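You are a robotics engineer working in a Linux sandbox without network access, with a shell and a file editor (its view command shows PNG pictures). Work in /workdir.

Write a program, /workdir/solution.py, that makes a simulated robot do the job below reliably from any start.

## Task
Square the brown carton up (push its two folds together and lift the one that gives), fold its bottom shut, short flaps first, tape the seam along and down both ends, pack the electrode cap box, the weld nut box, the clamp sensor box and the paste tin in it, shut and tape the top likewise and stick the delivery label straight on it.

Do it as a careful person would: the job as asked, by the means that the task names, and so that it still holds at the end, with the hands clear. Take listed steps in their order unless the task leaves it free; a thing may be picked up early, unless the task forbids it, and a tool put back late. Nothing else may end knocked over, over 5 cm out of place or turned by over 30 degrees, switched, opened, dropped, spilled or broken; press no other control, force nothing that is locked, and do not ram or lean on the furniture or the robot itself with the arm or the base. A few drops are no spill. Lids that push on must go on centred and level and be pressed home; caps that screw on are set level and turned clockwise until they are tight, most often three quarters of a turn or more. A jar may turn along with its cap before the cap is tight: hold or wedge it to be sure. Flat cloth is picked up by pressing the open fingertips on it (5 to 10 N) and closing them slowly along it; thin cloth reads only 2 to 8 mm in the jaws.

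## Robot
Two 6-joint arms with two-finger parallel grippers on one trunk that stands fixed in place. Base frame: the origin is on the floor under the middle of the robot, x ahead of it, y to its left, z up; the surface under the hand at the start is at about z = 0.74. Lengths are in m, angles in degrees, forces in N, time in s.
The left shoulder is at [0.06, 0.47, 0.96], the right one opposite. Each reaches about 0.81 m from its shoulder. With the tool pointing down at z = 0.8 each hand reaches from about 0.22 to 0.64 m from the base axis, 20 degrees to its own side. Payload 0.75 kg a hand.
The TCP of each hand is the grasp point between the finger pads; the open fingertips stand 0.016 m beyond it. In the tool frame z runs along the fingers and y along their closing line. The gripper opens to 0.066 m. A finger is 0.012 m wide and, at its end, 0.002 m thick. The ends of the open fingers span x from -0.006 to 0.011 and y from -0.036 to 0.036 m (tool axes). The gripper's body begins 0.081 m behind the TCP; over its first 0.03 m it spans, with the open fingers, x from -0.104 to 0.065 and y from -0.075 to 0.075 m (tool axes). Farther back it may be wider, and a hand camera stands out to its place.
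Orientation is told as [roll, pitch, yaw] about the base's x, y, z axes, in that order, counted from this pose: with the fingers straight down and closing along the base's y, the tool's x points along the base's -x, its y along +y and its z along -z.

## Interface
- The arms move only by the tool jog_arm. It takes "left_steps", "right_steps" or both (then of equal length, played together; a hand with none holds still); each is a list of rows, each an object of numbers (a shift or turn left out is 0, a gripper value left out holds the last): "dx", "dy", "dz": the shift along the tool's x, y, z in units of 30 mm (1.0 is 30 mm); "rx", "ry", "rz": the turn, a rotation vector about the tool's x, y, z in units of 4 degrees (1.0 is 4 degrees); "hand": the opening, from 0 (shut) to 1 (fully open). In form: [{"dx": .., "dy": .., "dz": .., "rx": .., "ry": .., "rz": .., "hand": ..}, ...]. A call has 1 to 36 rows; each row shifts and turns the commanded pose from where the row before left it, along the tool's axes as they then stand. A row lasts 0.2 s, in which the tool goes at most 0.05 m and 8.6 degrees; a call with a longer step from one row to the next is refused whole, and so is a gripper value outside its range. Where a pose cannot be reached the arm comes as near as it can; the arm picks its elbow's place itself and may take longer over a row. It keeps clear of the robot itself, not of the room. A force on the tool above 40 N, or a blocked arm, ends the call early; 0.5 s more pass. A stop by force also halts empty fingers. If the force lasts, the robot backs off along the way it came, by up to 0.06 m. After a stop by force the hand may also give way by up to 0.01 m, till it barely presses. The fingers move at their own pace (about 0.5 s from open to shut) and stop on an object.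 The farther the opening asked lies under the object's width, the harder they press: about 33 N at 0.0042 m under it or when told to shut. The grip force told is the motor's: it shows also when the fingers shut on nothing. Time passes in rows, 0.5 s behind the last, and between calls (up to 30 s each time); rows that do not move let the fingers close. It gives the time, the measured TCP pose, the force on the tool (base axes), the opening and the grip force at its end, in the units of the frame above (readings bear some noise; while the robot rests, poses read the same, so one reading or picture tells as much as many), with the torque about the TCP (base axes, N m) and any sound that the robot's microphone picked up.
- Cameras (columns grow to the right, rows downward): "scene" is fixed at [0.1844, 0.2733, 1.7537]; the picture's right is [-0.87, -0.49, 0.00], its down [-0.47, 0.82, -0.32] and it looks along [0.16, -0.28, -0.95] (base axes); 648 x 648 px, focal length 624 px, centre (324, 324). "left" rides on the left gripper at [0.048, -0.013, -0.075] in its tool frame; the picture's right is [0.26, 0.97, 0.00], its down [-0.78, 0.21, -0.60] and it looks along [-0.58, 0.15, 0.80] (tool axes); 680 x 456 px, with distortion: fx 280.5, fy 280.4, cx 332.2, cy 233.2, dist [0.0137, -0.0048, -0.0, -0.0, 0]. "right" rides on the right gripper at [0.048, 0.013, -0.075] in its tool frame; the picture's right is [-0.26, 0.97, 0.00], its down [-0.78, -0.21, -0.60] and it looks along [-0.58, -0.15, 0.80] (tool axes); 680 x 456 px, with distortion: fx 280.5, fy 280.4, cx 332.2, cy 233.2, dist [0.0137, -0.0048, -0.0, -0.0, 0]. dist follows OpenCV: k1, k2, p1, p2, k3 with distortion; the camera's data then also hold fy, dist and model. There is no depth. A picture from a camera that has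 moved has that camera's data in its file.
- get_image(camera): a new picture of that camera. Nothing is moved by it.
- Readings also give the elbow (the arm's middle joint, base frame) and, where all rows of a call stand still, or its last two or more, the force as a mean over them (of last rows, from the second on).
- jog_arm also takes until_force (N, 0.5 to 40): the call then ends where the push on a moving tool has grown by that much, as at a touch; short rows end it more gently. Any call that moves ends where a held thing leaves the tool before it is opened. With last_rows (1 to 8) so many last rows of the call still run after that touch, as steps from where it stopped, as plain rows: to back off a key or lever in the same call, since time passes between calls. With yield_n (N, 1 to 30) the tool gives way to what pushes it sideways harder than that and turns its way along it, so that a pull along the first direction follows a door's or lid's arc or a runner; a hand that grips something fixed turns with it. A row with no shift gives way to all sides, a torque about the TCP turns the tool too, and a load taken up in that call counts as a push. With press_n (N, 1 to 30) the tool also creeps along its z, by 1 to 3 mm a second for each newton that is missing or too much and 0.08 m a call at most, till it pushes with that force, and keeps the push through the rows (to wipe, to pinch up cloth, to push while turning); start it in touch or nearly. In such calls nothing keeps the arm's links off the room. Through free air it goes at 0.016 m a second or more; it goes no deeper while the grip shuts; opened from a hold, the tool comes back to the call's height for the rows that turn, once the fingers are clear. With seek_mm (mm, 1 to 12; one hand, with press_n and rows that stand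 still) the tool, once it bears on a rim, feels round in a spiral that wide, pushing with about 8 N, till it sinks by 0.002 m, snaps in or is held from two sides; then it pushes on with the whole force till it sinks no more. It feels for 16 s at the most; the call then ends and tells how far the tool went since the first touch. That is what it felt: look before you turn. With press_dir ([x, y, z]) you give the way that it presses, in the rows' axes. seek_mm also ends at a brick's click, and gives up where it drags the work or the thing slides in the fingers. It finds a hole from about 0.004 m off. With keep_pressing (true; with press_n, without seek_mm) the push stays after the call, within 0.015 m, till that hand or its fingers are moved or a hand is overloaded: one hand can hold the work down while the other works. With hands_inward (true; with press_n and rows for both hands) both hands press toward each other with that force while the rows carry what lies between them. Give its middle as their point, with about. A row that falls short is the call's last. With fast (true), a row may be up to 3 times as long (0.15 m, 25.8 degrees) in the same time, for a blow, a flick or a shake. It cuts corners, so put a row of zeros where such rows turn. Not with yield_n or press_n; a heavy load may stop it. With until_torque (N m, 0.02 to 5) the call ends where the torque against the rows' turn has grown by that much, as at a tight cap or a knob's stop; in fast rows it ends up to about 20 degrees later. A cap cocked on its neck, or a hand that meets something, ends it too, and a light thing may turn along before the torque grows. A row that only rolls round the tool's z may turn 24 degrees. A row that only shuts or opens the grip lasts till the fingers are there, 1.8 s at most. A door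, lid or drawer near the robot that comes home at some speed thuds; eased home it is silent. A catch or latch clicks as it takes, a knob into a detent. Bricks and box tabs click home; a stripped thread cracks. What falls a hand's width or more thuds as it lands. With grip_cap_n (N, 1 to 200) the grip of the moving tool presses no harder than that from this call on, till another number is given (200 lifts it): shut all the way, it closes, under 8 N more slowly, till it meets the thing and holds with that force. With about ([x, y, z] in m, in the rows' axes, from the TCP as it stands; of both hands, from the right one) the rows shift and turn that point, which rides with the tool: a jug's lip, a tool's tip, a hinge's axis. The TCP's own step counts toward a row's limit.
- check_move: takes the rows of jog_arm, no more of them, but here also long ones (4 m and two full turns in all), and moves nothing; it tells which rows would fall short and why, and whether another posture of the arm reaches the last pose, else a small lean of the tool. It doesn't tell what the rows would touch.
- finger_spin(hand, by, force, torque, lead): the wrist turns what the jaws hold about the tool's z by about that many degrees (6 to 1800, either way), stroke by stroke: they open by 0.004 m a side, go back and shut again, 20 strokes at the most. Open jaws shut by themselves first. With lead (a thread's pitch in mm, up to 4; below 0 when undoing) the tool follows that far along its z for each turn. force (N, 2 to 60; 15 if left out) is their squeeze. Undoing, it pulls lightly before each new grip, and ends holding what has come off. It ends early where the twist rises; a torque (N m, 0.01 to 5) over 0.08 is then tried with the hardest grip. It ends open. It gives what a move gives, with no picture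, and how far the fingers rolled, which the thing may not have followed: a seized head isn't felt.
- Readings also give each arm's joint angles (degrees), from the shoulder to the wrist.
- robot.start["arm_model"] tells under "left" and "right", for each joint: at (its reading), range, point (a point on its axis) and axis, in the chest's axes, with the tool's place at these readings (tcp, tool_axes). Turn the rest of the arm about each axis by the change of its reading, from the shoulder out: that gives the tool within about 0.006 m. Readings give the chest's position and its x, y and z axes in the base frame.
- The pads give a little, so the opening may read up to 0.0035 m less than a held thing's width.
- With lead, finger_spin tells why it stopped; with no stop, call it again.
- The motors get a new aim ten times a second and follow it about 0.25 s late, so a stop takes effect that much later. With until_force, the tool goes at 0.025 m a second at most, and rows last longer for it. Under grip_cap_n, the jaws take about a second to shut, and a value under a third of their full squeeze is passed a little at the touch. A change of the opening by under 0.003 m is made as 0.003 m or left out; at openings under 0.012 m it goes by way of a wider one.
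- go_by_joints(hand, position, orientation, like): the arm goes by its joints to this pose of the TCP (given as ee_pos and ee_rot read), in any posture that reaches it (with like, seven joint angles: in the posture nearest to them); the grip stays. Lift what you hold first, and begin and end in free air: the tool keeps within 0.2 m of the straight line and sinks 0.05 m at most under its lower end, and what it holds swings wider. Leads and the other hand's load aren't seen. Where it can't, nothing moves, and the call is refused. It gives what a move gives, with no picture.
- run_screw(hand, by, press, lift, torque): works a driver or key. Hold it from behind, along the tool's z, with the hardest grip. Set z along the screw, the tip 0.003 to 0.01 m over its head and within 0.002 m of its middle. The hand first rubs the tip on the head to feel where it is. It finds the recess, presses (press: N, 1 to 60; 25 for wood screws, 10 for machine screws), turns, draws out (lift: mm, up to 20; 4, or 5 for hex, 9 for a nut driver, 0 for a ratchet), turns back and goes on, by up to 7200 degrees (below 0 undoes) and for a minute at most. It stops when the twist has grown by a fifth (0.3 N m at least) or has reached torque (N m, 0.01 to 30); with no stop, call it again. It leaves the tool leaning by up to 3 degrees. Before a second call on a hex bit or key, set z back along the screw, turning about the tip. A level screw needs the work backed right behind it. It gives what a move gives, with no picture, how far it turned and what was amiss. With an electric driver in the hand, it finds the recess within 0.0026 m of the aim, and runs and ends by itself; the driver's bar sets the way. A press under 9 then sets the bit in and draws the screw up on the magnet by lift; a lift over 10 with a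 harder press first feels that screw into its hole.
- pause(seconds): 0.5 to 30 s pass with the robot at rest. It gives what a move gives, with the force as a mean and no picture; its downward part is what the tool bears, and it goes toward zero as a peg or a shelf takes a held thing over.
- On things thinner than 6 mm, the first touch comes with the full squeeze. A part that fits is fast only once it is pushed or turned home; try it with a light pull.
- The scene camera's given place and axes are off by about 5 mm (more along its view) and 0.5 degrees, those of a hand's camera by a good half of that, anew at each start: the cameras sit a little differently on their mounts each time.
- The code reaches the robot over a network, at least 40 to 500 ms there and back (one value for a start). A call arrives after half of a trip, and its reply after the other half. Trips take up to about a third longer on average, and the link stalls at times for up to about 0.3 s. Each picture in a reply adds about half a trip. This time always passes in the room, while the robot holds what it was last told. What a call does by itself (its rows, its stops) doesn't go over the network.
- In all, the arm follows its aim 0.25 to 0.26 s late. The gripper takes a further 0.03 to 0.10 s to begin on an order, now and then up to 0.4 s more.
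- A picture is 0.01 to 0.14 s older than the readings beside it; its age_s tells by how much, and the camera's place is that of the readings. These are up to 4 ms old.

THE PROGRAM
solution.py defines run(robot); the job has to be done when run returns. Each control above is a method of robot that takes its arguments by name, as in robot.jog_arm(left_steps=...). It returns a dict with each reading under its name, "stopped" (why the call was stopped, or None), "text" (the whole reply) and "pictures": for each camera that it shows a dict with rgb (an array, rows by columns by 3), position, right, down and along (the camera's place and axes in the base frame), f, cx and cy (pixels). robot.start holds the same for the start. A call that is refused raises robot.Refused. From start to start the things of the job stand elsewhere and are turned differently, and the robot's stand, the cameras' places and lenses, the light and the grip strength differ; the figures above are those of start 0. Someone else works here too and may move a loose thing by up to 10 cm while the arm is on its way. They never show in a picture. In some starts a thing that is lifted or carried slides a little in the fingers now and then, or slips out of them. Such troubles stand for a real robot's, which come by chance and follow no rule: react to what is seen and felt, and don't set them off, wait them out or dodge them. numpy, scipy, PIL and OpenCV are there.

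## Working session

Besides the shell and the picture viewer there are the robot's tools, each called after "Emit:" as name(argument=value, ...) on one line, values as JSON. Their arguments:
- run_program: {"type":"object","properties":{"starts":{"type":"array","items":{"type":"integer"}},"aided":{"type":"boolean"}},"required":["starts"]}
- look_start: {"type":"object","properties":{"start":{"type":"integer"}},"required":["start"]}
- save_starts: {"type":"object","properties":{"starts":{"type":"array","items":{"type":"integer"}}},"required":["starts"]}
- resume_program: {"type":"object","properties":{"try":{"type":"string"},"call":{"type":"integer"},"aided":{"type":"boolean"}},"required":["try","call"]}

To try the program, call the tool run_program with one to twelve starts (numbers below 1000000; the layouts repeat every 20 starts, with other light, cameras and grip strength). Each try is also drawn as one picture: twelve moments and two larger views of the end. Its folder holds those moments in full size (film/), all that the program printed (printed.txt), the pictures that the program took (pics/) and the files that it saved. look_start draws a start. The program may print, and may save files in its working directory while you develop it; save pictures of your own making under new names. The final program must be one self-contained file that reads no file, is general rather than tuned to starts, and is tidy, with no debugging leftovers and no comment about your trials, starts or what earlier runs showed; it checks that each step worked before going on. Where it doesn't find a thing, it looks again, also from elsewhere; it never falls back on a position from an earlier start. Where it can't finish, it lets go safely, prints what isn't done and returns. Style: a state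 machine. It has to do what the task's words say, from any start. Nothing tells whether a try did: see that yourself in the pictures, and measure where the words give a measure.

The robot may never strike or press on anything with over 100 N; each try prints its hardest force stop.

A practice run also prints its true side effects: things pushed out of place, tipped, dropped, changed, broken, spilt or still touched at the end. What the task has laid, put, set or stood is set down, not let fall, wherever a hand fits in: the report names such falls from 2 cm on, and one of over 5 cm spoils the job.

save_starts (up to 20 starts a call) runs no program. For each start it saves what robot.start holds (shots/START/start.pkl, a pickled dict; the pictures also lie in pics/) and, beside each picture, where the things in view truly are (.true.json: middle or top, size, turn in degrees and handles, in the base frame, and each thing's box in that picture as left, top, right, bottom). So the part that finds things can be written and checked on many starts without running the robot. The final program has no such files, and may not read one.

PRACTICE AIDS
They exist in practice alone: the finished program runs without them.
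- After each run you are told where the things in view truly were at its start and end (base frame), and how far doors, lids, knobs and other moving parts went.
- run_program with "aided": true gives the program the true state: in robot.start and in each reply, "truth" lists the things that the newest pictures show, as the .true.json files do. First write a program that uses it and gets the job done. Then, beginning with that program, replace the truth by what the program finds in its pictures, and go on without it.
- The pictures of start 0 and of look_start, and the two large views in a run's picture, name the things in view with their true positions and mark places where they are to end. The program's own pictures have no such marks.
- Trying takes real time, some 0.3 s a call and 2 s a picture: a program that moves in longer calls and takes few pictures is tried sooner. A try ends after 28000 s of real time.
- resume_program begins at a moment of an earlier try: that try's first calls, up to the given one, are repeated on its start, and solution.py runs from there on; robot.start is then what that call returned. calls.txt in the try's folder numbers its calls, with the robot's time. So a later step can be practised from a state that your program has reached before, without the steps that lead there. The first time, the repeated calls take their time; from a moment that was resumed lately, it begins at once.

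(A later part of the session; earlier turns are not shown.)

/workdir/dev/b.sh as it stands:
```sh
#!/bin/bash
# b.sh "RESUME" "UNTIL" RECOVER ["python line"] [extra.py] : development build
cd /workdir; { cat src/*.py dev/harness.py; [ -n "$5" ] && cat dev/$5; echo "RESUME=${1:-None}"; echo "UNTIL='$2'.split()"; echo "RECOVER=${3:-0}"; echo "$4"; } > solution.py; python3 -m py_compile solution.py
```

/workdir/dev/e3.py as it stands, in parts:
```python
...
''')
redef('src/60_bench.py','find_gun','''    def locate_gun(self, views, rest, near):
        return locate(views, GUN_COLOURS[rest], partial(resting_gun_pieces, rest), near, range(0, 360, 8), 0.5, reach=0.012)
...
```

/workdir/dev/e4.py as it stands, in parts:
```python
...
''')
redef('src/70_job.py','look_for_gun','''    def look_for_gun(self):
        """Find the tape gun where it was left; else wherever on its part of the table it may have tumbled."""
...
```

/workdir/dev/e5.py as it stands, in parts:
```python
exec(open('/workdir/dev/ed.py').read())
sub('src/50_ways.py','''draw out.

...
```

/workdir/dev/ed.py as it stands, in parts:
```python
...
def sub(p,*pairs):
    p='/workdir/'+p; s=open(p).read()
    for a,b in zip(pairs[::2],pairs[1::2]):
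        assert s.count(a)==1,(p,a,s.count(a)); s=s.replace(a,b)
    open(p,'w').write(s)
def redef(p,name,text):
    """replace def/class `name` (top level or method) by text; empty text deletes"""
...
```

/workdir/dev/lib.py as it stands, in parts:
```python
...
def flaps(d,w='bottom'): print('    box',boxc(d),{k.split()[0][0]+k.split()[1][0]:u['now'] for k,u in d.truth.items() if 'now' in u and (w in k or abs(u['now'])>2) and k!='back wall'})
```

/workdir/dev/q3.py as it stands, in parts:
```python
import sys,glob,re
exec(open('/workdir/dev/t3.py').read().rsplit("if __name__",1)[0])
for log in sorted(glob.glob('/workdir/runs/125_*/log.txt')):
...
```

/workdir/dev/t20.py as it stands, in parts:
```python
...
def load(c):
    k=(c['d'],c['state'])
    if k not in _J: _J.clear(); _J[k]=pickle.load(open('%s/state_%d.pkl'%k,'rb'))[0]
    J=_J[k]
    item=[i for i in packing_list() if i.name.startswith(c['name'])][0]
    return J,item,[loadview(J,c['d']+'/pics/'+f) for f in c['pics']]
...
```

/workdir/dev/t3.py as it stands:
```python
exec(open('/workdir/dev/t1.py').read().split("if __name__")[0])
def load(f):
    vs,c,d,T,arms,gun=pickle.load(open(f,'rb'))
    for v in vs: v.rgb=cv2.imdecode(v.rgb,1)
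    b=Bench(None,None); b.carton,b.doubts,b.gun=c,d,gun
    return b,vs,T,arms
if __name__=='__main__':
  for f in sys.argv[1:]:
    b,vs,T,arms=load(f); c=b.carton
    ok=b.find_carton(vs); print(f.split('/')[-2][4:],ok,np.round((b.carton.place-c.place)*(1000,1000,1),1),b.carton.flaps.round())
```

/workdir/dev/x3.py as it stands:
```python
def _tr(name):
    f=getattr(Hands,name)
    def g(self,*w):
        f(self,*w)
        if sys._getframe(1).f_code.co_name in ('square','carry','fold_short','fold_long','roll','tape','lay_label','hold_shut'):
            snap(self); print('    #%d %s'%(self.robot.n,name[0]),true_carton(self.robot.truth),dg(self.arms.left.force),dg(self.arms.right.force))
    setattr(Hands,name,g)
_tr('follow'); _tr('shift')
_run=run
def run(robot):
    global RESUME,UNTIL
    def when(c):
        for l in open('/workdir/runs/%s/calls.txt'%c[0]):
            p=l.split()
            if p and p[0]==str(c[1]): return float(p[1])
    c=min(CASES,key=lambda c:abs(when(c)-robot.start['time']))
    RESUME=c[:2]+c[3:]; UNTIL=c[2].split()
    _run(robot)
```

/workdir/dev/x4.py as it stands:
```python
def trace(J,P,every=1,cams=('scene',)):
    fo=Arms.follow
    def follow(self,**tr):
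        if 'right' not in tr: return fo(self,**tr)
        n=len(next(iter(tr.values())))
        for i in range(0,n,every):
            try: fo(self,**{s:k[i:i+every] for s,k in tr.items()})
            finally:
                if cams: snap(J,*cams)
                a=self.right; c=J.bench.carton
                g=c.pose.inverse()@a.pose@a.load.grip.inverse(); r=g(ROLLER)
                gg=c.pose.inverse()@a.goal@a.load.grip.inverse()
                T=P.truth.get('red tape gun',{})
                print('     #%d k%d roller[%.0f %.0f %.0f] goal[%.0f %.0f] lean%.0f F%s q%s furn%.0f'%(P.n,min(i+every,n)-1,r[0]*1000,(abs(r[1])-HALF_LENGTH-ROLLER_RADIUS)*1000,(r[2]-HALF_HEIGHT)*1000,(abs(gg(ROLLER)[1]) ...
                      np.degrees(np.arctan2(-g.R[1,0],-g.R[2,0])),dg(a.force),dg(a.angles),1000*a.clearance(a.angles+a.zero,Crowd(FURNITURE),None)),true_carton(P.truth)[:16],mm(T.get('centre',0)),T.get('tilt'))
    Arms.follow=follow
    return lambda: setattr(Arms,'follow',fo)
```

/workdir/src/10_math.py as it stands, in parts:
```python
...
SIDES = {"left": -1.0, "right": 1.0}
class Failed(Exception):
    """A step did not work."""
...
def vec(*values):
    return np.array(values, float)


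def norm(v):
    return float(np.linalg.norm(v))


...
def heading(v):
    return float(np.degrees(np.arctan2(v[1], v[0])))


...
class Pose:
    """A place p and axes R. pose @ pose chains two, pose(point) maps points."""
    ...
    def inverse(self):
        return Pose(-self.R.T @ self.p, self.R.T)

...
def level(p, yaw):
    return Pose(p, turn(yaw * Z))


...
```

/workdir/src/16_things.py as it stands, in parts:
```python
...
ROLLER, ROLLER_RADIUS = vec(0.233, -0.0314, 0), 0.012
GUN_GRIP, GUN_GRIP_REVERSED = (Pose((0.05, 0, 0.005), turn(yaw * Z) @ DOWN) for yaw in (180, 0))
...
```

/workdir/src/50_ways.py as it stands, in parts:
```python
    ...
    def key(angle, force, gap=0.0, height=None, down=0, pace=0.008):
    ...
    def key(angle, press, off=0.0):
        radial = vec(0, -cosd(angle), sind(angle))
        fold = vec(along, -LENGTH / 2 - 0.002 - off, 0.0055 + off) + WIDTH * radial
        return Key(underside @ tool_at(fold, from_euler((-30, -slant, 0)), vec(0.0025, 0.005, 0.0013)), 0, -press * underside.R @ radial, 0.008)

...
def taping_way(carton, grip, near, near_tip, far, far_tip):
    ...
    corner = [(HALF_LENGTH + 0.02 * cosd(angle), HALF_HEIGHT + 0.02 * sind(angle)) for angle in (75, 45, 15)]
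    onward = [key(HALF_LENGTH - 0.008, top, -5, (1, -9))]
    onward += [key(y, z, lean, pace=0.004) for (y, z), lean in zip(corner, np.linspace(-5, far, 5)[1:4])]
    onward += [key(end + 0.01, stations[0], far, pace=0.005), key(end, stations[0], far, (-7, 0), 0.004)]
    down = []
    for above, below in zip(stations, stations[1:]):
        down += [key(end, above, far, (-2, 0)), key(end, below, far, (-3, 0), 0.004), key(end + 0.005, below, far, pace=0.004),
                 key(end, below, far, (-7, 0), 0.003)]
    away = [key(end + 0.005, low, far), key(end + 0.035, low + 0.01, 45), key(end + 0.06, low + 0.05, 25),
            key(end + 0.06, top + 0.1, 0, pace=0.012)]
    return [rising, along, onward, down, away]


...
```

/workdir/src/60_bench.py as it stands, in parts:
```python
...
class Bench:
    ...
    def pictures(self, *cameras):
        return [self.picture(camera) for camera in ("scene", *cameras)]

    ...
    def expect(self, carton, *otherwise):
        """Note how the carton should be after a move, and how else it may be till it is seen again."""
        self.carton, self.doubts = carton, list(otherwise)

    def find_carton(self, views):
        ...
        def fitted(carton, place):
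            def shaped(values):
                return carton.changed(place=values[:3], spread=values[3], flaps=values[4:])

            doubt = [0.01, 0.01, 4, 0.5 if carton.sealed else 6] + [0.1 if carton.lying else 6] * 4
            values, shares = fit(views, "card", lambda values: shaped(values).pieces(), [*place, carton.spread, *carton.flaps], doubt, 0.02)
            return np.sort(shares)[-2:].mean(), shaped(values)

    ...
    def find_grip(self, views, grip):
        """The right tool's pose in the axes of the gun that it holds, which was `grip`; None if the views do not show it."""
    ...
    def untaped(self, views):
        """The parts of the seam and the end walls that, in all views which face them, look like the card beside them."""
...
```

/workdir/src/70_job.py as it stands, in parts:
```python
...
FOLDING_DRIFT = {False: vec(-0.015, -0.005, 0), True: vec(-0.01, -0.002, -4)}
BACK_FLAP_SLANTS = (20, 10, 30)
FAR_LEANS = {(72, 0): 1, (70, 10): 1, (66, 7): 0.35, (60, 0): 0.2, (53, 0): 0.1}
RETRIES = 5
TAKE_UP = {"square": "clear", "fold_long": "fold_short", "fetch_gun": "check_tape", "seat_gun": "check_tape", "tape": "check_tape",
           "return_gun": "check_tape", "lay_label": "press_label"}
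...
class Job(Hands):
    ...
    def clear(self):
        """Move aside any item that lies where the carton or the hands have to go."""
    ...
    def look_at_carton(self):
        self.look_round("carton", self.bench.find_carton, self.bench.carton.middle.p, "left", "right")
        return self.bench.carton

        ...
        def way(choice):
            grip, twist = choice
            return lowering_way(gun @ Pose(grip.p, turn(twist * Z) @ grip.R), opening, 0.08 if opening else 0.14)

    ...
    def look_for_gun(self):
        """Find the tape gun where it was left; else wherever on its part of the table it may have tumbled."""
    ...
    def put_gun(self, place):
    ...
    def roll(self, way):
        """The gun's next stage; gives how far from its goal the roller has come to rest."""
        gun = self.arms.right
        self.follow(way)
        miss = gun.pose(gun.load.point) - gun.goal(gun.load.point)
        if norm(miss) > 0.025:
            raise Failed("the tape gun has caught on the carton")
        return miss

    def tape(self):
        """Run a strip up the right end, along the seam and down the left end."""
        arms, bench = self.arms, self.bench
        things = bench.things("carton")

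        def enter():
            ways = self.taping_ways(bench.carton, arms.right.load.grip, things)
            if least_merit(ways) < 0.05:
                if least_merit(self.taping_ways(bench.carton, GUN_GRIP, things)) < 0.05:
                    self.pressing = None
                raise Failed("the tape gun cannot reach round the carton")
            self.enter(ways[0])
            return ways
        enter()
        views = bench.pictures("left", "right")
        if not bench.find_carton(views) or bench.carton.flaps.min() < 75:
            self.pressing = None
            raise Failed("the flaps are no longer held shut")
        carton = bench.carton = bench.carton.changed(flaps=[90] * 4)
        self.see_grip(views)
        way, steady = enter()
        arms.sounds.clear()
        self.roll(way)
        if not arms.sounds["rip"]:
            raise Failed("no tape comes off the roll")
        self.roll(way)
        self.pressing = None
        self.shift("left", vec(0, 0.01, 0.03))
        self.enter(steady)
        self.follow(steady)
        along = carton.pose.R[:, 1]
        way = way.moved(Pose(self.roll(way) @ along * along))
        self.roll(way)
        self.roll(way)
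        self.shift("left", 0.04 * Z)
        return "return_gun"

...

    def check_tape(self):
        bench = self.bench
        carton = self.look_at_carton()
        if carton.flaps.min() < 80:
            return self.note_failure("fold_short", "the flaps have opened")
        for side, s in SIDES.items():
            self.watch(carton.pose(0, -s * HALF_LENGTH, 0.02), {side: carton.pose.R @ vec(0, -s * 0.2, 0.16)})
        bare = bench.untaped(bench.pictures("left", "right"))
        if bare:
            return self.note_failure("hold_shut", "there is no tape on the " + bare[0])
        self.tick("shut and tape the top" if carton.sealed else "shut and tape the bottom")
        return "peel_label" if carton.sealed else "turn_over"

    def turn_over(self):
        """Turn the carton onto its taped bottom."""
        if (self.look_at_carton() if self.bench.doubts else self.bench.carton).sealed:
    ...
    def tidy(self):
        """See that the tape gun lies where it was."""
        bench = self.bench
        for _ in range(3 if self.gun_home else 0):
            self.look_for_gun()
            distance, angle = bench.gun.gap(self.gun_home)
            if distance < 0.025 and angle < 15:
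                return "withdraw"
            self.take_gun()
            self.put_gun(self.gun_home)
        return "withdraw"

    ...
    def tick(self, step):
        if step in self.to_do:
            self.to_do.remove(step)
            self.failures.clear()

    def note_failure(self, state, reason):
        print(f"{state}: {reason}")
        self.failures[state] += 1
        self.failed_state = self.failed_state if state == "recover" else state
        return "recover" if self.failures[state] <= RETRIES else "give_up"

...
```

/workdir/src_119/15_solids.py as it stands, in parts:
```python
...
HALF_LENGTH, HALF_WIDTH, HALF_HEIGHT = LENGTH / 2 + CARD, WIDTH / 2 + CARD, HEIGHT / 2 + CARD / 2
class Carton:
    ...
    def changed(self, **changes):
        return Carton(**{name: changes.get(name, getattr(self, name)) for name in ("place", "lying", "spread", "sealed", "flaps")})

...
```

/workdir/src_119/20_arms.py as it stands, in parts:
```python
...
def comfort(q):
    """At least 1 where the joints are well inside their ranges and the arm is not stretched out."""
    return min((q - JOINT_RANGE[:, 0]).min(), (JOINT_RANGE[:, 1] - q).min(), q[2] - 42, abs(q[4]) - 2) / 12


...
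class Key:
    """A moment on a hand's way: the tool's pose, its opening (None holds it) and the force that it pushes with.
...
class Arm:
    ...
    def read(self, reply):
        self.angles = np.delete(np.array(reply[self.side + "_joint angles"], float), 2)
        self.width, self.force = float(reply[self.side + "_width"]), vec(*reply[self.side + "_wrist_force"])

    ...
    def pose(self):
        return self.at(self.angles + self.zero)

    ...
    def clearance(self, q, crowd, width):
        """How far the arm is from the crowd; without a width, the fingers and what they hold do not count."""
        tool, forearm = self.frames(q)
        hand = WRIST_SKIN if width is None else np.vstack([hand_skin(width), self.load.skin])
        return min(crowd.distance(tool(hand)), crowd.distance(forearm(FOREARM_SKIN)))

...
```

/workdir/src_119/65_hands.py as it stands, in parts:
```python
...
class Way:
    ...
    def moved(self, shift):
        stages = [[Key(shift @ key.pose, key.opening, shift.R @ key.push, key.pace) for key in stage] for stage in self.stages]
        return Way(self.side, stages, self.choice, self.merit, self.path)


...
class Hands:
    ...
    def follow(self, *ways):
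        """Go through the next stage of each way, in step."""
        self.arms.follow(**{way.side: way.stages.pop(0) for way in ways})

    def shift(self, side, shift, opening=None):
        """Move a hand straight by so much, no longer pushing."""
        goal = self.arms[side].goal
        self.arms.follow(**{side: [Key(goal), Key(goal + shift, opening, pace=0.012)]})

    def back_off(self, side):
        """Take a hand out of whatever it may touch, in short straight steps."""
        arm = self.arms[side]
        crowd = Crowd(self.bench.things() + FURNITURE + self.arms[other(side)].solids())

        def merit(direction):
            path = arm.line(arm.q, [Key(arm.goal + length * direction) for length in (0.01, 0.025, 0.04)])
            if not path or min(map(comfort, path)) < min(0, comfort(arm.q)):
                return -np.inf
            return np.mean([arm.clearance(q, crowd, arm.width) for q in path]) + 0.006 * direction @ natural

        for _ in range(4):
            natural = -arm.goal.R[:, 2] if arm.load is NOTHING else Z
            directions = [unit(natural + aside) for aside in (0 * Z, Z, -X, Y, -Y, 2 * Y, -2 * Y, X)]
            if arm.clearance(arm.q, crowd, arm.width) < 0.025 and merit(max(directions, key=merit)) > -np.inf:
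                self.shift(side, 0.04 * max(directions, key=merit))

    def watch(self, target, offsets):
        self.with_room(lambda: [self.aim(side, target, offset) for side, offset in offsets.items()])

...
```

```bash
cd /workdir; cat > /tmp/e.py <<'E'
exec(open('/workdir/dev/ed.py').read())
sub('src/60_bench.py','return np.sort(shares)[-2:].mean(), shaped(values)','return max(np.sort(shares)[-2:].mean(), shares.max() - 0.25), shaped(values)')
sub('src/50_ways.py','''    away = [key(end + 0.005, low, far), key(end + 0.035, low + 0.01, 45), key(end + 0.06, low + 0.05, 25),
            key(end + 0.06, top + 0.1, 0, pace=0.012)]''','''    away = [key(end + 0.004, low + 0.003, far - 2), key(end + 0.03, low + 0.012, 45, pace=0.002), key(end + 0.06, low + 0.05, 25, pace=0.006),
            key(end + 0.06, top + 0.1, 0, pace=0.012)]''')
sub('src/65_hands.py','''    def shift(self, side, shift, opening=None):
        """Move a hand straight by so much, no longer pushing."""
        goal = self.arms[side].goal
        self.arms.follow(**{side: [Key(goal), Key(goal + shift, opening, pace=0.012)]})''','''    def shift(self, side, shift, pace=0.012):
        """Move a hand straight by so much, no longer pushing."""
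        goal = self.arms[side].goal
        self.arms.follow(**{side: [Key(goal), Key(goal + shift, pace=pace)]})''',
'''            return np.mean([arm.clearance(q, crowd, arm.width) for q in path]) + 0.006 * direction @ natural''',
'''            return np.mean([arm.clearance(q, crowd, arm.width) for q in path]) + 0.006 * direction @ natural + 0.02 * min(comfort(path[-1]), 1)''',
'''self.shift(side, 0.04 * max(directions, key=merit))''','''self.shift(side, 0.04 * max(directions, key=merit), pace=0.005)''')
sub('src/70_job.py','''        gun = self.arms.right
        self.follow(way)
        miss = gun.pose(gun.load.point) - gun.goal(gun.load.point)
        if norm(miss) > 0.025:
            raise Failed("the tape gun has caught on the carton")
        return miss
''','''        gun = self.arms.right
        self.arms.sounds.clear()
        self.follow(way)
        miss = gun.pose(gun.load.point) - gun.goal(gun.load.point)
        if norm(miss) > 0.025:
            raise Failed("the tape gun has caught on the carton")
        if not self.arms.sounds["rip"]:
            raise Failed("no tape comes off the roll")
        return miss

    def finish_strip(self, way):
        """Down the left end and away, which cuts the tape. A stop there, where the arm is stretched, may come of its friction alone."""
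        with suppress(Stopped):
            self.follow(way)
        for _ in range(3):
            with suppress(Stopped):
                return self.arms.follow(right=way.stages[0])
        raise Failed("the tape gun does not come away from the carton")
''','''        arms.sounds.clear()
        self.roll(way)
        if not arms.sounds["rip"]:
            raise Failed("no tape comes off the roll")
        self.roll(way)
''','''        self.roll(way)
        self.roll(way)
''','''        way = way.moved(Pose(self.roll(way) @ along * along))
        self.roll(way)
        self.roll(way)
''','''        self.finish_strip(way.moved(Pose(self.roll(way) @ along * along)))
''')
redef('src/70_job.py','check_tape','''    def check_tape(self):
        """Look for the tape on the seam and both ends; where some is missing, see whether the flaps have sprung open."""
        bench = self.bench
        carton = self.look_at_carton()
        for side, s in SIDES.items():
            self.watch(carton.pose(0, -s * HALF_LENGTH, 0.02), {side: carton.pose.R @ vec(0, -s * 0.2, 0.16)})
        bare = bench.untaped(bench.pictures("left", "right"))
        if not bare and carton.flaps.min() > 75:
            self.tick("shut and tape the top" if carton.sealed else "shut and tape the bottom")
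            return "peel_label" if carton.sealed else "turn_over"
        bench.expect(carton.changed(flaps=SPRUNG), carton.changed(flaps=[90] * 4))
        if self.look_at_carton().flaps.min() < 75:
            return self.note_failure("fold_short", "the flaps have opened")
        return self.note_failure("hold_shut", "there is no tape on the " + (bare + ["seam"])[0])
''')
sub('src/70_job.py','BACK_FLAP_SLANTS = (20, 10, 30)\n','BACK_FLAP_SLANTS = (20, 10, 30)\nSPRUNG = (53, 89, 53, 89)\n',
'''        for _ in range(3 if self.gun_home else 0):
            self.look_for_gun()''','''        for _ in range(3 if self.gun_home else 0):
            if not bench.gun:
                self.put_gun(self.gun_home)
            self.look_for_gun()''')
E
python /tmp/e.py; grep -n "self.shift(" src/*.py | cut -c1-150; sed -n '/def tape(self)/,/def return_gun/p' src/70_job.py; cat dev/ed.py; grep -n "class Stopped" -B8 -A5 src/*.py | head -30
```

```text
src/65_hands.py:109:                self.shift(side, 0.04 * max(directions, key=merit), pace=0.005)
src/70_job.py:212:        self.shift("left", vec(0, 0.03, 0.004))
src/70_job.py:213:        self.shift("left", vec(-0.02, 0.08, 0.1))
src/70_job.py:379:        self.shift("right", 0.14 * Z)
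src/70_job.py:384:        self.shift("right", 0.08 * Z)
src/70_job.py:492:        self.shift("left", vec(0, 0.01, 0.03))
src/70_job.py:497:        self.shift("left", 0.04 * Z)
src/70_job.py:559:        self.shift(way.side, 0.08 * Z)
    def tape(self):
        """Run a strip up the right end, along the seam and down the left end."""
        arms, bench = self.arms, self.bench
        things = bench.things("carton")

        def enter():
            ways = self.taping_ways(bench.carton, arms.right.load.grip, things)
            if least_merit(ways) < 0.05:
                if least_merit(self.taping_ways(bench.carton, GUN_GRIP, things)) < 0.05:
                    self.pressing = None
                raise Failed("the tape gun cannot reach round the carton")
            self.enter(ways[0])
            return ways

        enter()
        views = bench.pictures("left", "right")
        if not bench.find_carton(views) or bench.carton.flaps.min() < 75:
            self.pressing = None
            raise Failed("the flaps are no longer held shut")
        carton = bench.carton = bench.carton.changed(flaps=[90] * 4)
        self.see_grip(views)
        way, steady = enter()
        self.roll(way)
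        self.roll(way)
        self.pressing = None
        self.shift("left", vec(0, 0.01, 0.03))
        self.enter(steady)
        self.follow(steady)
        along = carton.pose.R[:, 1]
        self.finish_strip(way.moved(Pose(self.roll(way) @ along * along)))
        self.shift("left", 0.04 * Z)
        return "return_gun"

    def return_gun(self):
import re
def sub(p,*pairs):
    p='/workdir/'+p; s=open(p).read()
    for a,b in zip(pairs[::2],pairs[1::2]):
        assert s.count(a)==1,(p,a,s.count(a)); s=s.replace(a,b)
    open(p,'w').write(s)
def redef(p,name,text):
    """replace def/class `name` (top level or method) by text; empty text deletes"""
    p='/workdir/'+p; L=open(p).read().split('\n'); text=text.strip('\n'); dep=lambda l:len(l)-len(l.lstrip())
    idx=[i for i,l in enumerate(L) if re.match(r'\s*(def|class) %s\b'%name,l) and (not text or dep(l)==dep(text))]
    assert len(idx)==1,(name,idx); i=idx[0]; j=i+1
    while j<len(L) and (not L[j].strip() or dep(L[j])>dep(L[i])): j+=1
    if text:
        while not L[j-1].strip(): j-=1
        L[i:j]=text.split('\n')
    else: del L[i:j]
    open(p,'w').write('\n'.join(L))
src/10_math.py-19-class Failed(Exception):
src/10_math.py-20-    """A step did not work."""
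src/10_math.py-21-
src/10_math.py-22-
src/10_math.py-23-class NoWay(Failed):
src/10_math.py-24-    """An arm cannot get to where it is wanted."""
src/10_math.py-25-
src/10_math.py-26-
src/10_math.py:27:class Stopped(Failed):
src/10_math.py-28-    """The robot ended a move early."""
src/10_math.py-29-
src/10_math.py-30-
src/10_math.py-31-# ---------------------------------------------------------------- geometry
src/10_math.py-32-
```

```bash
cd /workdir; sed -i "s/true_carton(P.truth)\[:16\],mm(T.get('centre',0)),T.get('tilt'))/true_carton(P.truth),mm(T.get('centre',0)),T.get('tilt'),dg(self.left.force))/" dev/x4.py; cat dev/x3.py dev/x4.py > dev/x34.py; dev/b.sh None "" 1 "CASES=[('125_start58',171,'return_gun recover')]; TRACE={'tape':(1,('scene',))}" x34.py
```

```text
(no output)
```

Emit:
resume_program(try="125_start58", call=171, aided=true)

```text
start 58: the program ran to its end; ended at 548 s after 111 calls; force stops 0; side effects: spares gun is still touched; picture: runs/127_start58/film.png
truly, at the start (base frame, m): brown carton middle [0.352, -0.162, 0.742], turned -76.0 degrees; electrode cap box middle [0.294, 0.062, 0.754], turned 75.0 degrees; brown carton inside top [0.308, -0.173, 0.828], turned -76.0 degrees; weld nut box middle [0.509, 0.236, 0.759], turned 89.0 degrees; clamp sensor box middle [0.399, 0.203, 0.757], turned -66.0 degrees; paste tin middle [0.295, 0.308, 0.758], turned 145.0 degrees; delivery label middle [0.513, 0.118, 0.815], turned -96.0 degrees; brown carton left wall middle [0.343, -0.128, 0.749], turned to 2.0 degrees (shut 90.0, open 0.0); brown carton left top flap middle [0.43, -0.106, 0.749], turned to 0.0 degrees (shut 90.0, open 0.0); brown carton front top flap middle [0.442, -0.139, 0.742], turned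 to 0.0 degrees (shut 90.0, open 0.0); brown carton left bottom flap middle [0.256, -0.151, 0.749], turned to 0.0 degrees (shut 90.0, open 0.0); brown carton front bottom flap middle [0.261, -0.186, 0.742], turned to 0.0 degrees (shut 90.0, open 0.0); brown carton back wall middle [0.394, -0.327, 0.752], turned to 178.0 degrees (shut 90.0, open 0.0); brown carton back top flap middle [0.485, -0.303, 0.752], turned to 0.0 degrees (shut 90.0, open 0.0); brown carton back bottom flap middle [0.303, -0.35, 0.752], turned to 0.0 degrees (shut 90.0, open 0.0); label feeder middle [0.539, 0.115, 0.777], turned -96.0 degrees
truly, at the end (base frame, m): brown carton middle [0.295, -0.232, 0.876], turned -72.0 degrees; electrode cap box middle [0.284, 0.201, 0.754], turned -1.0 degrees; brown carton inside top [0.378, -0.204, 0.921], turned -72.0 degrees; weld nut box middle [0.509, 0.236, 0.759], turned 89.0 degrees; clamp sensor box middle [0.399, 0.203, 0.757], turned -66.0 degrees; paste tin middle [0.295, 0.308, 0.758], turned 145.0 degrees; delivery label middle [0.513, 0.118, 0.815], turned -96.0 degrees; red tape gun middle [0.325, -0.063, 1.18], turned 127.0 degrees; brown carton left bottom flap middle [0.353, -0.133, 0.923], turned to 89.8 degrees (shut 90.0, open 0.0); brown carton left wall middle [0.341, -0.091, 0.876], turned to 87.9 degrees (shut 90.0, open 0.0); brown carton back bottom flap middle [0.421, -0.196, 0.927], turned to 90.1 degrees (shut 90.0, open 0.0); brown carton back wall middle [0.462, -0.183, 0.876], turned to 92.1 degrees (shut 90.0, open 0.0); brown carton front bottom flap middle [0.336, -0.218, 0.927], turned to 90.1 degrees (shut 90.0, open 0.0); brown carton left top flap middle [0.341, -0.091, 0.787], turned to -0.0 degrees (shut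 90.0, open 0.0); brown carton front top flap middle [0.295, -0.232, 0.783], turned to -0.9 degrees (shut 90.0, open 0.0); label feeder middle [0.539, 0.115, 0.777], turned -96.0 degrees
truly, parts that move: brown carton left wall turns from 90 (shut) to 0 (open) degrees: 2 at the start, 2 to 133.3 on the way, 87.9 at the end; brown carton left top flap turns from 90 (shut) to 0 (open) degrees: 0 at the start, 0 to 0 on the way, -0 at the end; brown carton front top flap turns from 90 (shut) to 0 (open) degrees: 0 at the start, -3.3 to 3.7 on the way, -0.9 at the end; brown carton left bottom flap turns from 90 (shut) to 0 (open) degrees: 0 at the start, 0 to 95.3 on the way, 89.8 at the end; brown carton front bottom flap turns from 90 (shut) to 0 (open) degrees: 0 at the start, 0 to 90.3 on the way, 90.1 at the end; brown carton back wall turns from 90 (shut) to 0 (open) degrees: 178 at the start, 46.7 to 178 on the way, 92.1 at the end; brown carton back top flap turns from 90 (shut) to 0 (open) degrees: 0 at the start, -3.2 to 3.1 on the way, 3.1 at the end; brown carton back bottom flap turns from 90 (shut) to 0 (open) degrees: 0 at the start, 0 to 90.3 on the way, 90.1 at the end
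```

```bash
cd /workdir; cut -c1-200 runs/127_start58/log.txt | sed 's/^ *//; s/furn60//; s/ q\[[^]]*\]//'
```

```text
#171 t0 cpu0 pic0 == tape
#171 enter r 0.9 (-50,0)
#175 t440 carton ok (367,-199,16.2) sp84 [93,90,98,90] | (372,-204,15.5) z876 sp87.8 b[90,0,90,90] t[-3,0,3,0]
#175 t440 grip ok [1,0,-3] [1.8 1.3 0.9]
#175 enter r 0.9 (-50,0)
#178 k0 roller[-1 30 -38] goal[30 -35] lean-50 F[8,-7,-12]  (373,-204,15.7) z876 sp87.9 b[90,0,90,90] t[-3,0,3,0] [448,-494,948] 87 [-4,5,25]
#180 k1 roller[-1 6 -42] goal[2 -37] lean-49 F[9,-5,-15]  (373,-204,15.7) z876 sp87.9 b[90,0,90,90] t[-3,0,3,0] [440,-471,947] 87 [-3,5,24]
NOTE #181 t449 heard: rip
#182 k2 roller[-4 3 -51] goal[-0 -37] lean-46 F[8,-12,-4]  (374,-204,15.9) z876 sp87.9 b[90,0,90,90] t[-3,0,3,0] [439,-467,944] 87 [-3,6,24]
#184 k3 roller[-4 3 -51] goal[0 -37] lean-46 F[6,-10,-4]  (374,-204,15.9) z876 sp87.9 b[90,0,90,90] t[-3,0,3,0] [439,-467,944] 87 [-3,6,24]
#186 k4 roller[-3 4 -42] goal[2 -37] lean-49 F[-4,2,-8]  (374,-204,15.9) z876 sp87.9 b[90,0,90,90] t[-3,0,3,0] [439,-470,945] 87 [-3,3,23]
#188 k5 roller[-3 3 -33] goal[2 -28] lean-49 F[2,-2,-15]  (374,-204,15.9) z876 sp87.9 b[90,0,90,90] t[-3,0,3,0] [439,-470,954] 87 [-3,4,24]
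NOTE #189 t455 heard: rip
#190 k6 roller[-3 3 -41] goal[-0 -28] lean-46 F[9,-13,-8]  (374,-204,15.5) z876 sp87.9 b[90,0,90,90] t[-3,0,3,0] [439,-467,953] 87 [-3,6,24]
#192 k7 roller[-3 3 -41] goal[-0 -28] lean-46 F[10,-12,-8]  (374,-203,15.5) z876 sp87.9 b[90,0,90,90] t[-3,0,3,0] [439,-467,953] 87 [-4,6,24]
NOTE #193 t458 heard: rip
#194 k8 roller[-2 3 -32] goal[2 -28] lean-49 F[-7,4,0]  (374,-203,15.5) z876 sp87.9 b[90,0,90,90] t[-3,0,3,0] [440,-469,956] 87 [-2,4,24]
#196 k9 roller[-2 3 -27] goal[2 -19] lean-49 F[0,-1,-15]  (374,-204,15.5) z876 sp87.9 b[90,0,90,90] t[-3,0,3,0] [440,-469,961] 87 [-3,5,24]
NOTE #197 t461 heard: rip
#198 k10 roller[-1 2 -33] goal[0 -19] lean-46 F[7,-10,-9]  (374,-203,15.8) z876 sp87.9 b[90,0,90,90] t[-3,0,3,0] [441,-466,962] 87 [-3,6,24]
#200 k11 roller[-2 2 -32] goal[-0 -19] lean-46 F[8,-10,-9]  (374,-203,15.8) z876 sp87.9 b[90,0,90,90] t[-3,0,3,0] [441,-466,961] 87 [-4,4,24]
#202 k12 roller[-3 2 -25] goal[2 -19] lean-49 F[-7,2,0]  (374,-203,15.8) z876 sp87.9 b[90,0,90,90] t[-3,0,3,0] [440,-469,963] 87 [-2,3,24]
#204 k13 roller[-2 4 -17] goal[2 -10] lean-50 F[0,-1,-15]  (374,-203,15.8) z876 sp87.9 b[90,0,90,90] t[-3,0,3,0] [441,-471,969] 87 [-2,4,23]
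NOTE #205 t467 heard: rip
#206 k14 roller[-5 2 -24] goal[0 -10] lean-47 F[11,-12,-10]  (374,-203,15.8) z876 sp87.9 b[90,0,90,90] t[-3,0,3,0] [439,-467,969] 87 [-3,6,24]
#208 k15 roller[-5 2 -24] goal[0 -10] lean-47 F[11,-12,-11]  (374,-203,15.8) z876 sp87.9 b[90,0,90,90] t[-3,0,3,0] [438,-467,969] 87 [-3,5,25]
#210 k16 roller[-4 2 -16] goal[2 -10] lean-49 F[-5,2,-5]  (374,-203,15.8) z876 sp87.9 b[90,0,90,90] t[-3,0,3,0] [439,-469,972] 87 [-2,4,24]
#212 k17 roller[-3 2 -10] goal[2 -2] lean-49 F[1,-1,-15]  (374,-203,15.8) z876 sp87.9 b[90,0,90,90] t[-3,0,3,0] [440,-469,977] 87 [-2,4,23]
NOTE #213 t474 heard: rip
#214 k18 roller[-4 2 -15] goal[0 -2] lean-47 F[12,-12,-10]  (374,-203,15.8) z876 sp87.9 b[90,0,90,90] t[-3,0,3,0] [439,-467,978] 87 [-3,5,24]
#216 k19 roller[-4 2 -15] goal[0 -2] lean-47 F[11,-12,-9]  (374,-203,15.8) z876 sp87.9 b[90,0,90,90] t[-3,0,3,0] [439,-466,978] 87 [-3,6,25]
#218 k20 roller[-4 2 -9] goal[2 -2] lean-49 F[-4,2,-5]  (374,-203,15.8) z876 sp87.9 b[90,0,90,90] t[-3,0,3,0] [439,-469,979] 87 [-2,4,23]
#219 f (374,-203,15.8) z876 sp87.9 b[90,0,90,90] t[-3,0,3,0] [-2,4,23] [-4,2,-5]
NOTE #220 t479 heard: rip
#221 k0 roller[-3 -13 12] goal[0 12] lean-50 F[1,-1,-15]  (374,-203,15.8) z876 sp87.9 b[90,0,90,90] t[-3,0,3,0] [439,-455,996] 88 [-2,4,23]
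#223 k1 roller[-0 -15 23] goal[-4 22] lean-41 F[1,-2,-12]  (374,-203,15.8) z876 sp87.9 b[90,0,90,90] t[-3,0,3,0] [437,-443,1031] 88 [-3,3,23]
#225 k2 roller[-6 -31 15] goal[-22 22] lean-16 F[3,-1,-12]  (374,-203,16.0) z876 sp87.9 b[90,0,90,90] t[-3,0,3,0] [416,-386,1071] 87 [-2,3,24]
NOTE #226 t485 heard: rip
#227 k3 roller[-5 -38 6] goal[-26 12] lean-8 F[-6,-6,4]  (374,-203,16.0) z876 sp87.9 b[90,0,90,90] t[-3,0,3,0] [410,-360,1072] 87 [-2,2,23]
NOTE #228 t489 heard: rip
#229 k4 roller[-5 -129 7] goal[-136 12] lean-7 F[-2,-7,3]  (374,-203,16.0) z876 sp87.9 b[90,0,90,90] t[-3,0,3,0] [380,-257,1073] 88 [-2,3,24]
#230 f (374,-203,16.0) z876 sp87.9 b[90,0,90,90] t[-3,0,3,0] [-2,3,24] [-2,-7,3]
NOTE #231 t492 heard: snap, rip
#232 s (374,-204,15.5) z876 sp87.9 b[90,0,90,90] t[-3,0,3,0] [4,-6,-5] [-2,-5,3]
#232 enter l 1.0 (0.066,-30,74)
#235 f (373,-204,15.7) z876 sp87.9 b[90,0,90,90] t[-2,0,3,0] [-10,10,19] [-1,-4,4]
NOTE #236 t504 heard: rip, rip, rip
#237 k0 roller[-3 -20 4] goal[-20 12] lean-5 F[-2,-10,6]  (374,-203,15.8) z876 sp87.9 b[90,0,90,90] t[-3,0,3,0] [350,-146,1073] 88 [-6,7,18]
#239 k1 roller[-3 -6 16] goal[-7 19] lean14 F[-1,-11,-6]  (374,-204,15.5) z876 sp87.9 b[90,0,90,90] t[-3,0,3,0] [332,-89,1098] 89 [-1,3,19]
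#241 k2 roller[-2 5 9] goal[2 14] lean32 F[-1,-12,-5]  (374,-204,15.5) z876 sp87.9 b[90,0,90,90] t[-3,0,3,0] [316,-33,1087] 90 [-2,4,18]
#243 k3 roller[-2 10 -1] goal[7 5] lean52 F[-1,-14,-4]  (374,-204,15.5) z876 sp87.9 b[90,0,90,90] t[-3,0,3,0] [303,16,1058] 91 [-1,3,18]
#245 k4 roller[-1 11 -22] goal[10 -16] lean71 F[-1,-17,-1]  (374,-204,15.5) z876 sp87.9 b[90,0,90,90] t[-3,0,3,0] [292,52,1004] 91 [-2,3,19]
NOTE #246 t513 heard: rip
#247 k5 roller[5 -7 -24] goal[-0 -16] lean70 F[0,20,-10]  (374,-204,15.5) z876 sp87.9 b[90,0,90,90] t[-2,0,3,0] [307,36,1003] 91 [-3,4,19]
#248 f (374,-204,15.5) z876 sp87.9 b[90,0,90,90] t[-2,0,3,0] [-3,4,19] [0,20,-10]
#250 k0 roller[1 -7 -25] goal[-7 -16] lean70 F[0,21,-12]  (374,-204,15.5) z876 sp87.9 b[90,0,90,90] t[-2,0,3,0] [301,35,1002] 91 [-4,5,18]
#252 k1 roller[1 -7 -34] goal[-7 -29] lean70 F[-2,4,1]  (374,-204,15.5) z876 sp87.9 b[90,0,90,90] t[-2,0,3,0] [300,35,992] 91 [-2,4,18]
#254 k2 roller[-0 -3 -34] goal[-2 -29] lean71 F[-2,-15,0]  (374,-204,15.5) z876 sp87.9 b[90,0,90,90] t[-2,0,3,0] [297,39,991] 91 [-1,5,19]
#256 k3 roller[2 -8 -37] goal[-7 -29] lean69 F[-1,20,-9]  (374,-205,16.4) z876 sp87.9 b[90,0,90,90] t[-2,0,3,0] [303,32,991] 92 [-2,3,18]
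#258 k4 roller[2 -9 -37] goal[-7 -29] lean69 F[1,14,-11]  (375,-205,16.3) z876 sp87.9 b[90,0,90,90] t[-2,0,3,0] [302,32,991] 91 [-2,4,19]
#260 k5 roller[0 -8 -50] goal[-7 -42] lean71 F[-1,-5,1] furn46 (375,-205,16.3) z876 sp88.0 b[90,0,90,90] t[-2,0,3,0] [300,33,976] 91 [-3,3,19]
#262 k6 roller[-0 -2 -45] goal[-2 -42] lean71 F[0,-16,0] furn49 (375,-205,16.3) z876 sp87.9 b[90,0,90,90] t[-2,0,3,0] [297,41,979] 91 [-2,2,18]
#264 k7 roller[2 -10 -52] goal[-7 -42] lean69 F[0,23,-12] furn47 (375,-205,16.7) z876 sp88.0 b[90,0,90,90] t[-1,0,3,0] [303,32,976] 91 [-1,2,17]
#266 k8 roller[1 -10 -50] goal[-7 -42] lean70 F[0,10,-13] furn47 (375,-205,16.7) z876 sp88.0 b[90,0,90,90] t[-1,0,3,0] [301,32,977] 91 [-2,2,18]
#268 k9 roller[1 -10 -62] goal[-7 -55] lean71 F[-1,-1,0] furn34 (375,-205,16.7) z876 sp88.0 b[90,0,90,90] t[-1,0,3,0] [302,33,963] 91 [-2,3,18]
#270 k10 roller[-1 -2 -60] goal[-2 -55] lean71 F[-1,-15,-1] furn35 (375,-205,16.7) z876 sp88.0 b[90,0,90,90] t[-1,0,3,0] [295,40,965] 91 [-3,1,18]
#272 k11 roller[1 -11 -63] goal[-7 -55] lean70 F[-1,23,-11] furn34 (379,-207,18.2) z876 sp88.0 b[90,0,90,90] t[-1,0,3,0] [303,31,963] 91 [-1,1,18]
#274 k0 roller[-2 -1 -58] goal[-3 -52] lean69 F[0,3,-12] furn42 (379,-207,18.2) z876 sp88.0 b[90,0,90,90] t[-1,0,3,0] [296,38,971] 91 [-1,2,18]
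#276 k1 roller[-1 26 -47] goal[23 -43] lean44 F[1,18,-10]  (379,-207,18.2) z876 sp88.0 b[90,0,90,90] t[-1,0,3,0] [304,16,1020] 90 [-2,2,19]
#278 k2 roller[-1 56 -9] goal[53 -5] lean24 F[2,19,-7]  (379,-207,18.2) z876 sp88.0 b[90,0,90,90] t[-1,0,3,0] [308,-2,1072] 90 [-1,2,19]
NOTE #279 t544 heard: snap
#280 k3 roller[-2 56 105] goal[53 112] lean0 F[1,14,-4]  (379,-207,18.2) z876 sp87.9 b[90,0,90,90] t[-1,0,3,0] [325,-62,1180] 89 [-1,2,18]
#282 s (378,-208,17.8) z876 sp87.9 b[90,0,90,90] t[-1,0,3,0] [2,-3,-7] [1,13,-3]
#282 t547 cpu1 pic57 == return_gun
end #282 t547 cpu1
```

```bash
cd /workdir; cat > dev/q4.py <<'E'
import sys,glob,re
exec(open('/workdir/dev/t3.py').read().rsplit("if __name__",1)[0])
class A: pass
def cases(pat='12[25]_*'):
  for log in sorted(glob.glob('/workdir/runs/%s/log.txt'%pat)):
    L=open(log).read().split('\n')
    for i,l in enumerate(L):
        if l.endswith('== tape'):
            for m in L[i+1:i+5]:
                g=re.match(r'\s+#(\d+) t\d+ grip ok',m)
                if g: yield log.replace('log.txt','grip_%s.pkl'%g.group(1))
def truec(T):
    w=[np.array(T[n]['centre']) for n in ('brown carton','brown carton back wall','brown carton left wall')]
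    c=(w[0]+w[1])/2; return level(c,heading(w[2]-c)-90)
def setup(f):
    b,vs,T,arms=load(f); b.arms=A(); b.arms.right=A(); b.arms.right.pose=arms['right'][0]
    return b,vs,T,arms
if __name__=='__main__':
  for f in cases():
    b,vs,T,arms=setup(f)
    g=b.find_grip(vs,GUN_GRIP); gun=arms['right'][0]@g.inverse()
    G=T['red tape gun']; tc=truec(T); h=tc.inverse()(np.array(G['handles'][0])); c=tc.inverse()(np.array(G['centre']))
    tr=h[0]+(c[0]-h[0])*0.233/0.093
    mr=b.carton.pose.inverse()(gun(ROLLER)); mt=tc.inverse()(gun(ROLLER))
    ce=tc.inverse()(b.carton.pose(0,-HALF_LENGTH,0)),tc.inverse()(b.carton.pose(0,HALF_LENGTH,0))
    print(f[14:-4].ljust(22),'z%d'%(tc.p[2]*1000),'err %.1f'%(1000*(tr-mr[0])),'gun err %.1f'%(1000*(tr-mt[0])),'handle',(1000*(h-tc.inverse()(gun.p))).round(),'carton near %.1f far %.1f'%(1000*ce[0][0],1000*ce[1][0]),'sp %.1f'%b.carton.spread)
E
python dev/q4.py; sed -n '/^class Carton/,$p' src/15_solids.py; sed -n '/^def gun_pieces/,/^$/p' src/16_things.py
```

```text
122_start32/grip_239   z876 err -6.1 gun err -3.7 handle [ 2. -4. -0.] carton near -2.8 far -4.9 sp 87.3
125_start40/grip_192   z876 err 0.1 gun err -4.2 handle [-4. -1.  1.] carton near 4.3 far 4.3 sp 89.4
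125_start40/grip_447   z792 err -3.9 gun err -7.8 handle [-4. -0.  1.] carton near 4.1 far 4.9 sp 93.1
125_start41/grip_174   z876 err 1.3 gun err 4.9 handle [ 3. -4.  2.] carton near -4.1 far -7.1 sp 88.7
125_start44/grip_211   z876 err -6.7 gun err -14.7 handle [-6.  1. -3.] carton near 8.1 far 8.6 sp 88.6
125_start44/grip_459   z792 err -2.5 gun err -11.8 handle [-8.  1. -1.] carton near 9.2 far 8.7 sp 92.3
125_start47/grip_196   z876 err -0.1 gun err 1.6 handle [ 2. -4.  0.] carton near -2.1 far -4.6 sp 87.5
125_start47/grip_462   z792 err -4.2 gun err -1.1 handle [ 2. -4.  0.] carton near -3.0 far -2.2 sp 91.4
125_start48/grip_173   z876 err -0.7 gun err -7.5 handle [-5.  2. -2.] carton near 6.3 far 3.5 sp 89.5
125_start48/grip_434   z792 err -5.7 gun err -9.9 handle [-5.  1. -3.] carton near 4.3 far 5.0 sp 92.3
125_start49/grip_189   z876 err -0.5 gun err 3.0 handle [ 3. -5. -0.] carton near -3.8 far -5.8 sp 87.5
125_start49/grip_432   z792 err -2.6 gun err -0.1 handle [ 2. -5. -0.] carton near -2.6 far -3.0 sp 92.9
125_start52/grip_170   z877 err -1.3 gun err 1.1 handle [ 4. -4. -1.] carton near -2.5 far -3.0 sp 87.5
125_start52/grip_423   z792 err -2.4 gun err 1.6 handle [ 3. -4. -1.] carton near -3.7 far -1.6 sp 92.5
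125_start54/grip_186   z876 err -3.1 gun err 2.4 handle [5. 1. 1.] carton near -4.9 far -1.7 sp 87.7
125_start54/grip_444   z792 err 0.1 gun err 3.1 handle [6. 1. 1.] carton near -2.8 far -2.2 sp 92.3
125_start56/grip_183   z876 err -3.7 gun err -7.5 handle [-4. -6. -2.] carton near 3.3 far 1.0 sp 87.3
125_start56/grip_438   z792 err 6.4 gun err 1.8 handle [-4. -5. -2.] carton near 4.4 far 2.8 sp 92.3
125_start57/grip_193   z876 err 2.1 gun err 1.6 handle [ 2. -4. -1.] carton near 0.5 far 0.4 sp 87.5
125_start57/grip_471   z792 err -2.6 gun err -3.2 handle [ 1. -3. -3.] carton near 0.8 far 2.1 sp 91.6
125_start58/grip_175   z876 err -8.7 gun err -7.2 handle [-3. -3.  3.] carton near -2.1 far -5.6 sp 84.7
125_start59/grip_206   z876 err -2.3 gun err 0.4 handle [ 1. -3.  2.] carton near -3.2 far -5.8 sp 87.9
125_start59/grip_545   z792 err -6.6 gun err -3.4 handle [ 2. -3.  2.] carton near -3.7 far -5.9 sp 92.8
125_start59/grip_589   z792 err 1.0 gun err 4.4 handle [ 1. -3.  3.] carton near -3.7 far -5.6 sp 92.5
125_start59/grip_633   z792 err 0.9 gun err 3.8 handle [ 1. -2.  3.] carton near -3.4 far -5.9 sp 92.2
125_start59/grip_677   z792 err 2.0 gun err 5.1 handle [ 2. -2.  2.] carton near -3.3 far -4.9 sp 92.1
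125_start59/grip_722   z792 err 2.6 gun err 4.7 handle [ 2. -3.  2.] carton near -2.6 far -6.0 sp 92.0
class Carton:
    """The carton on the table. In its own axes x runs across it, y along it and z through its two ends.

    `place` is (x, y, yaw) of its middle. Lying, its +z end faces the robot. `spread` is the angle between
    the front and the left wall: 0 when flat, 90 when square. `flaps` holds the angles of the flaps at the
    +z end, 0 when open and 90 when shut; `sealed` tells whether the other end is shut.
    """

    def __init__(self, place, lying=False, spread=90.0, sealed=False, flaps=(0, 0, 0, 0)):
        self.place, self.lying, self.spread, self.sealed = np.array(place, float), lying, spread, sealed
        self.flaps = np.array(flaps, float)
        rise = CARD + WIDTH / 2 * sind(spread) if lying else HALF_HEIGHT if sealed else HINGE["front"] + FLAP["front"]
        self.middle = level((*place[:2], TABLE + rise), place[2])
        self.pose = self.middle @ Pose(R=turn(-90 * lying * Y))

    def changed(self, **changes):
        return Carton(**{name: changes.get(name, getattr(self, name)) for name in ("place", "lying", "spread", "sealed", "flaps")})

    def fold(self, name):
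        """A fold between two walls, named by the wall that follows it."""
        across = WIDTH / 2 * vec(sind(self.spread), -cosd(self.spread), 0)
        x, y = {"front": (-1, 1), "right": (-1, -1), "back": (1, -1), "left": (1, 1)}[name]
        return x * across + y * LENGTH / 2 * Y

    def wall(self, name):
        """The middle of a wall; x points out of the carton."""
        start, end = self.fold(name), self.fold(WALLS[(WALLS.index(name) + 1) % 4])
        R = axes_zy(Z, end - start)
        return self.pose @ Pose((start + end) / 2 + R[:, 0] * CARD / 2, R)

    def underside(self):
        """The level pose of the wall on which it lies."""
        return Pose((*self.wall("front").p[:2], TABLE), self.middle.R)

    def opened(self, underside, spread):
        """The carton as it would lie on that underside."""
        return self.changed(place=(*underside(0, -WIDTH / 2 * cosd(spread), 0)[:2], place_of(underside)[2]), spread=spread)

    def flap(self, end, name, angle=None):
        """The middle of a flap's crease; x points out of its outer face and z toward its free edge."""
        if angle is None:
            angle = self.flaps[WALLS.index(name)] if end > 0 else 90 * self.sealed
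        return self.wall(name) @ Pose(R=np.diag([1.0, end, end])) @ Pose(HINGE[name] * Z, turn(-angle * Y))

    def label_place(self, along):
        """Where the label is to be: on the near long flap, in line with the seam, so far from its middle."""
        return self.pose @ level((-0.041, along, HALF_HEIGHT), -90)

    def is_flat(self):
        return bool(self.spread < 6)

    def way_out(self):
        """The shift that takes it out from under the robot's beam, if it lies there."""
        depth = BEAM_FRONT - np.vstack(self.pieces())[:, 0].min()
        return (depth + 0.015) * (depth > 0) * X

    def holds(self, point):
        return self.sealed and np.all(np.abs(self.pose.inverse()(point)) < (HALF_WIDTH, HALF_LENGTH, HALF_HEIGHT))

    def short_flaps_in(self):
        return min(self.flaps[1], self.flaps[3]) > 68

    def solids(self):
        panels = []
        for name in WALLS:
            long = name in ("front", "back")
            panels.append(Solid(self.wall(name), (CARD, LENGTH if long else WIDTH, HEIGHT)))
            panels += [Solid(self.flap(end, name) @ Pose(FLAP[name] / 2 * Z), (CARD, LENGTH if long else WIDTH - 0.006, FLAP[name]))
                       for end in (1, -1)]
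        return panels

    def pieces(self):
        return [panel.corners() for panel in self.solids()]
def gun_pieces(pose, whole_roll=False):
    """Its red handle and the red hub of its roll; or the whole roll, and its rear part for a camera that is too near to see all."""
    roll, hub = drum((0.127, 0.0265, 0), 0.0533, 0.048), drum((0.127, 0.0265, 0.027), 0.0363, 0)[::2]
    pieces = [span((-0.06, 0.0675), (-0.0102, 0.0102), (-0.015, 0.015)).corners(), span((0.055, 0.0675), (-0.0102, 0.0102), (-0.026, 0)).corners()]
    return [pose(piece) for piece in pieces + ([roll, roll[roll[:, 0] < 0.14]] if whole_roll else [hub])]
```

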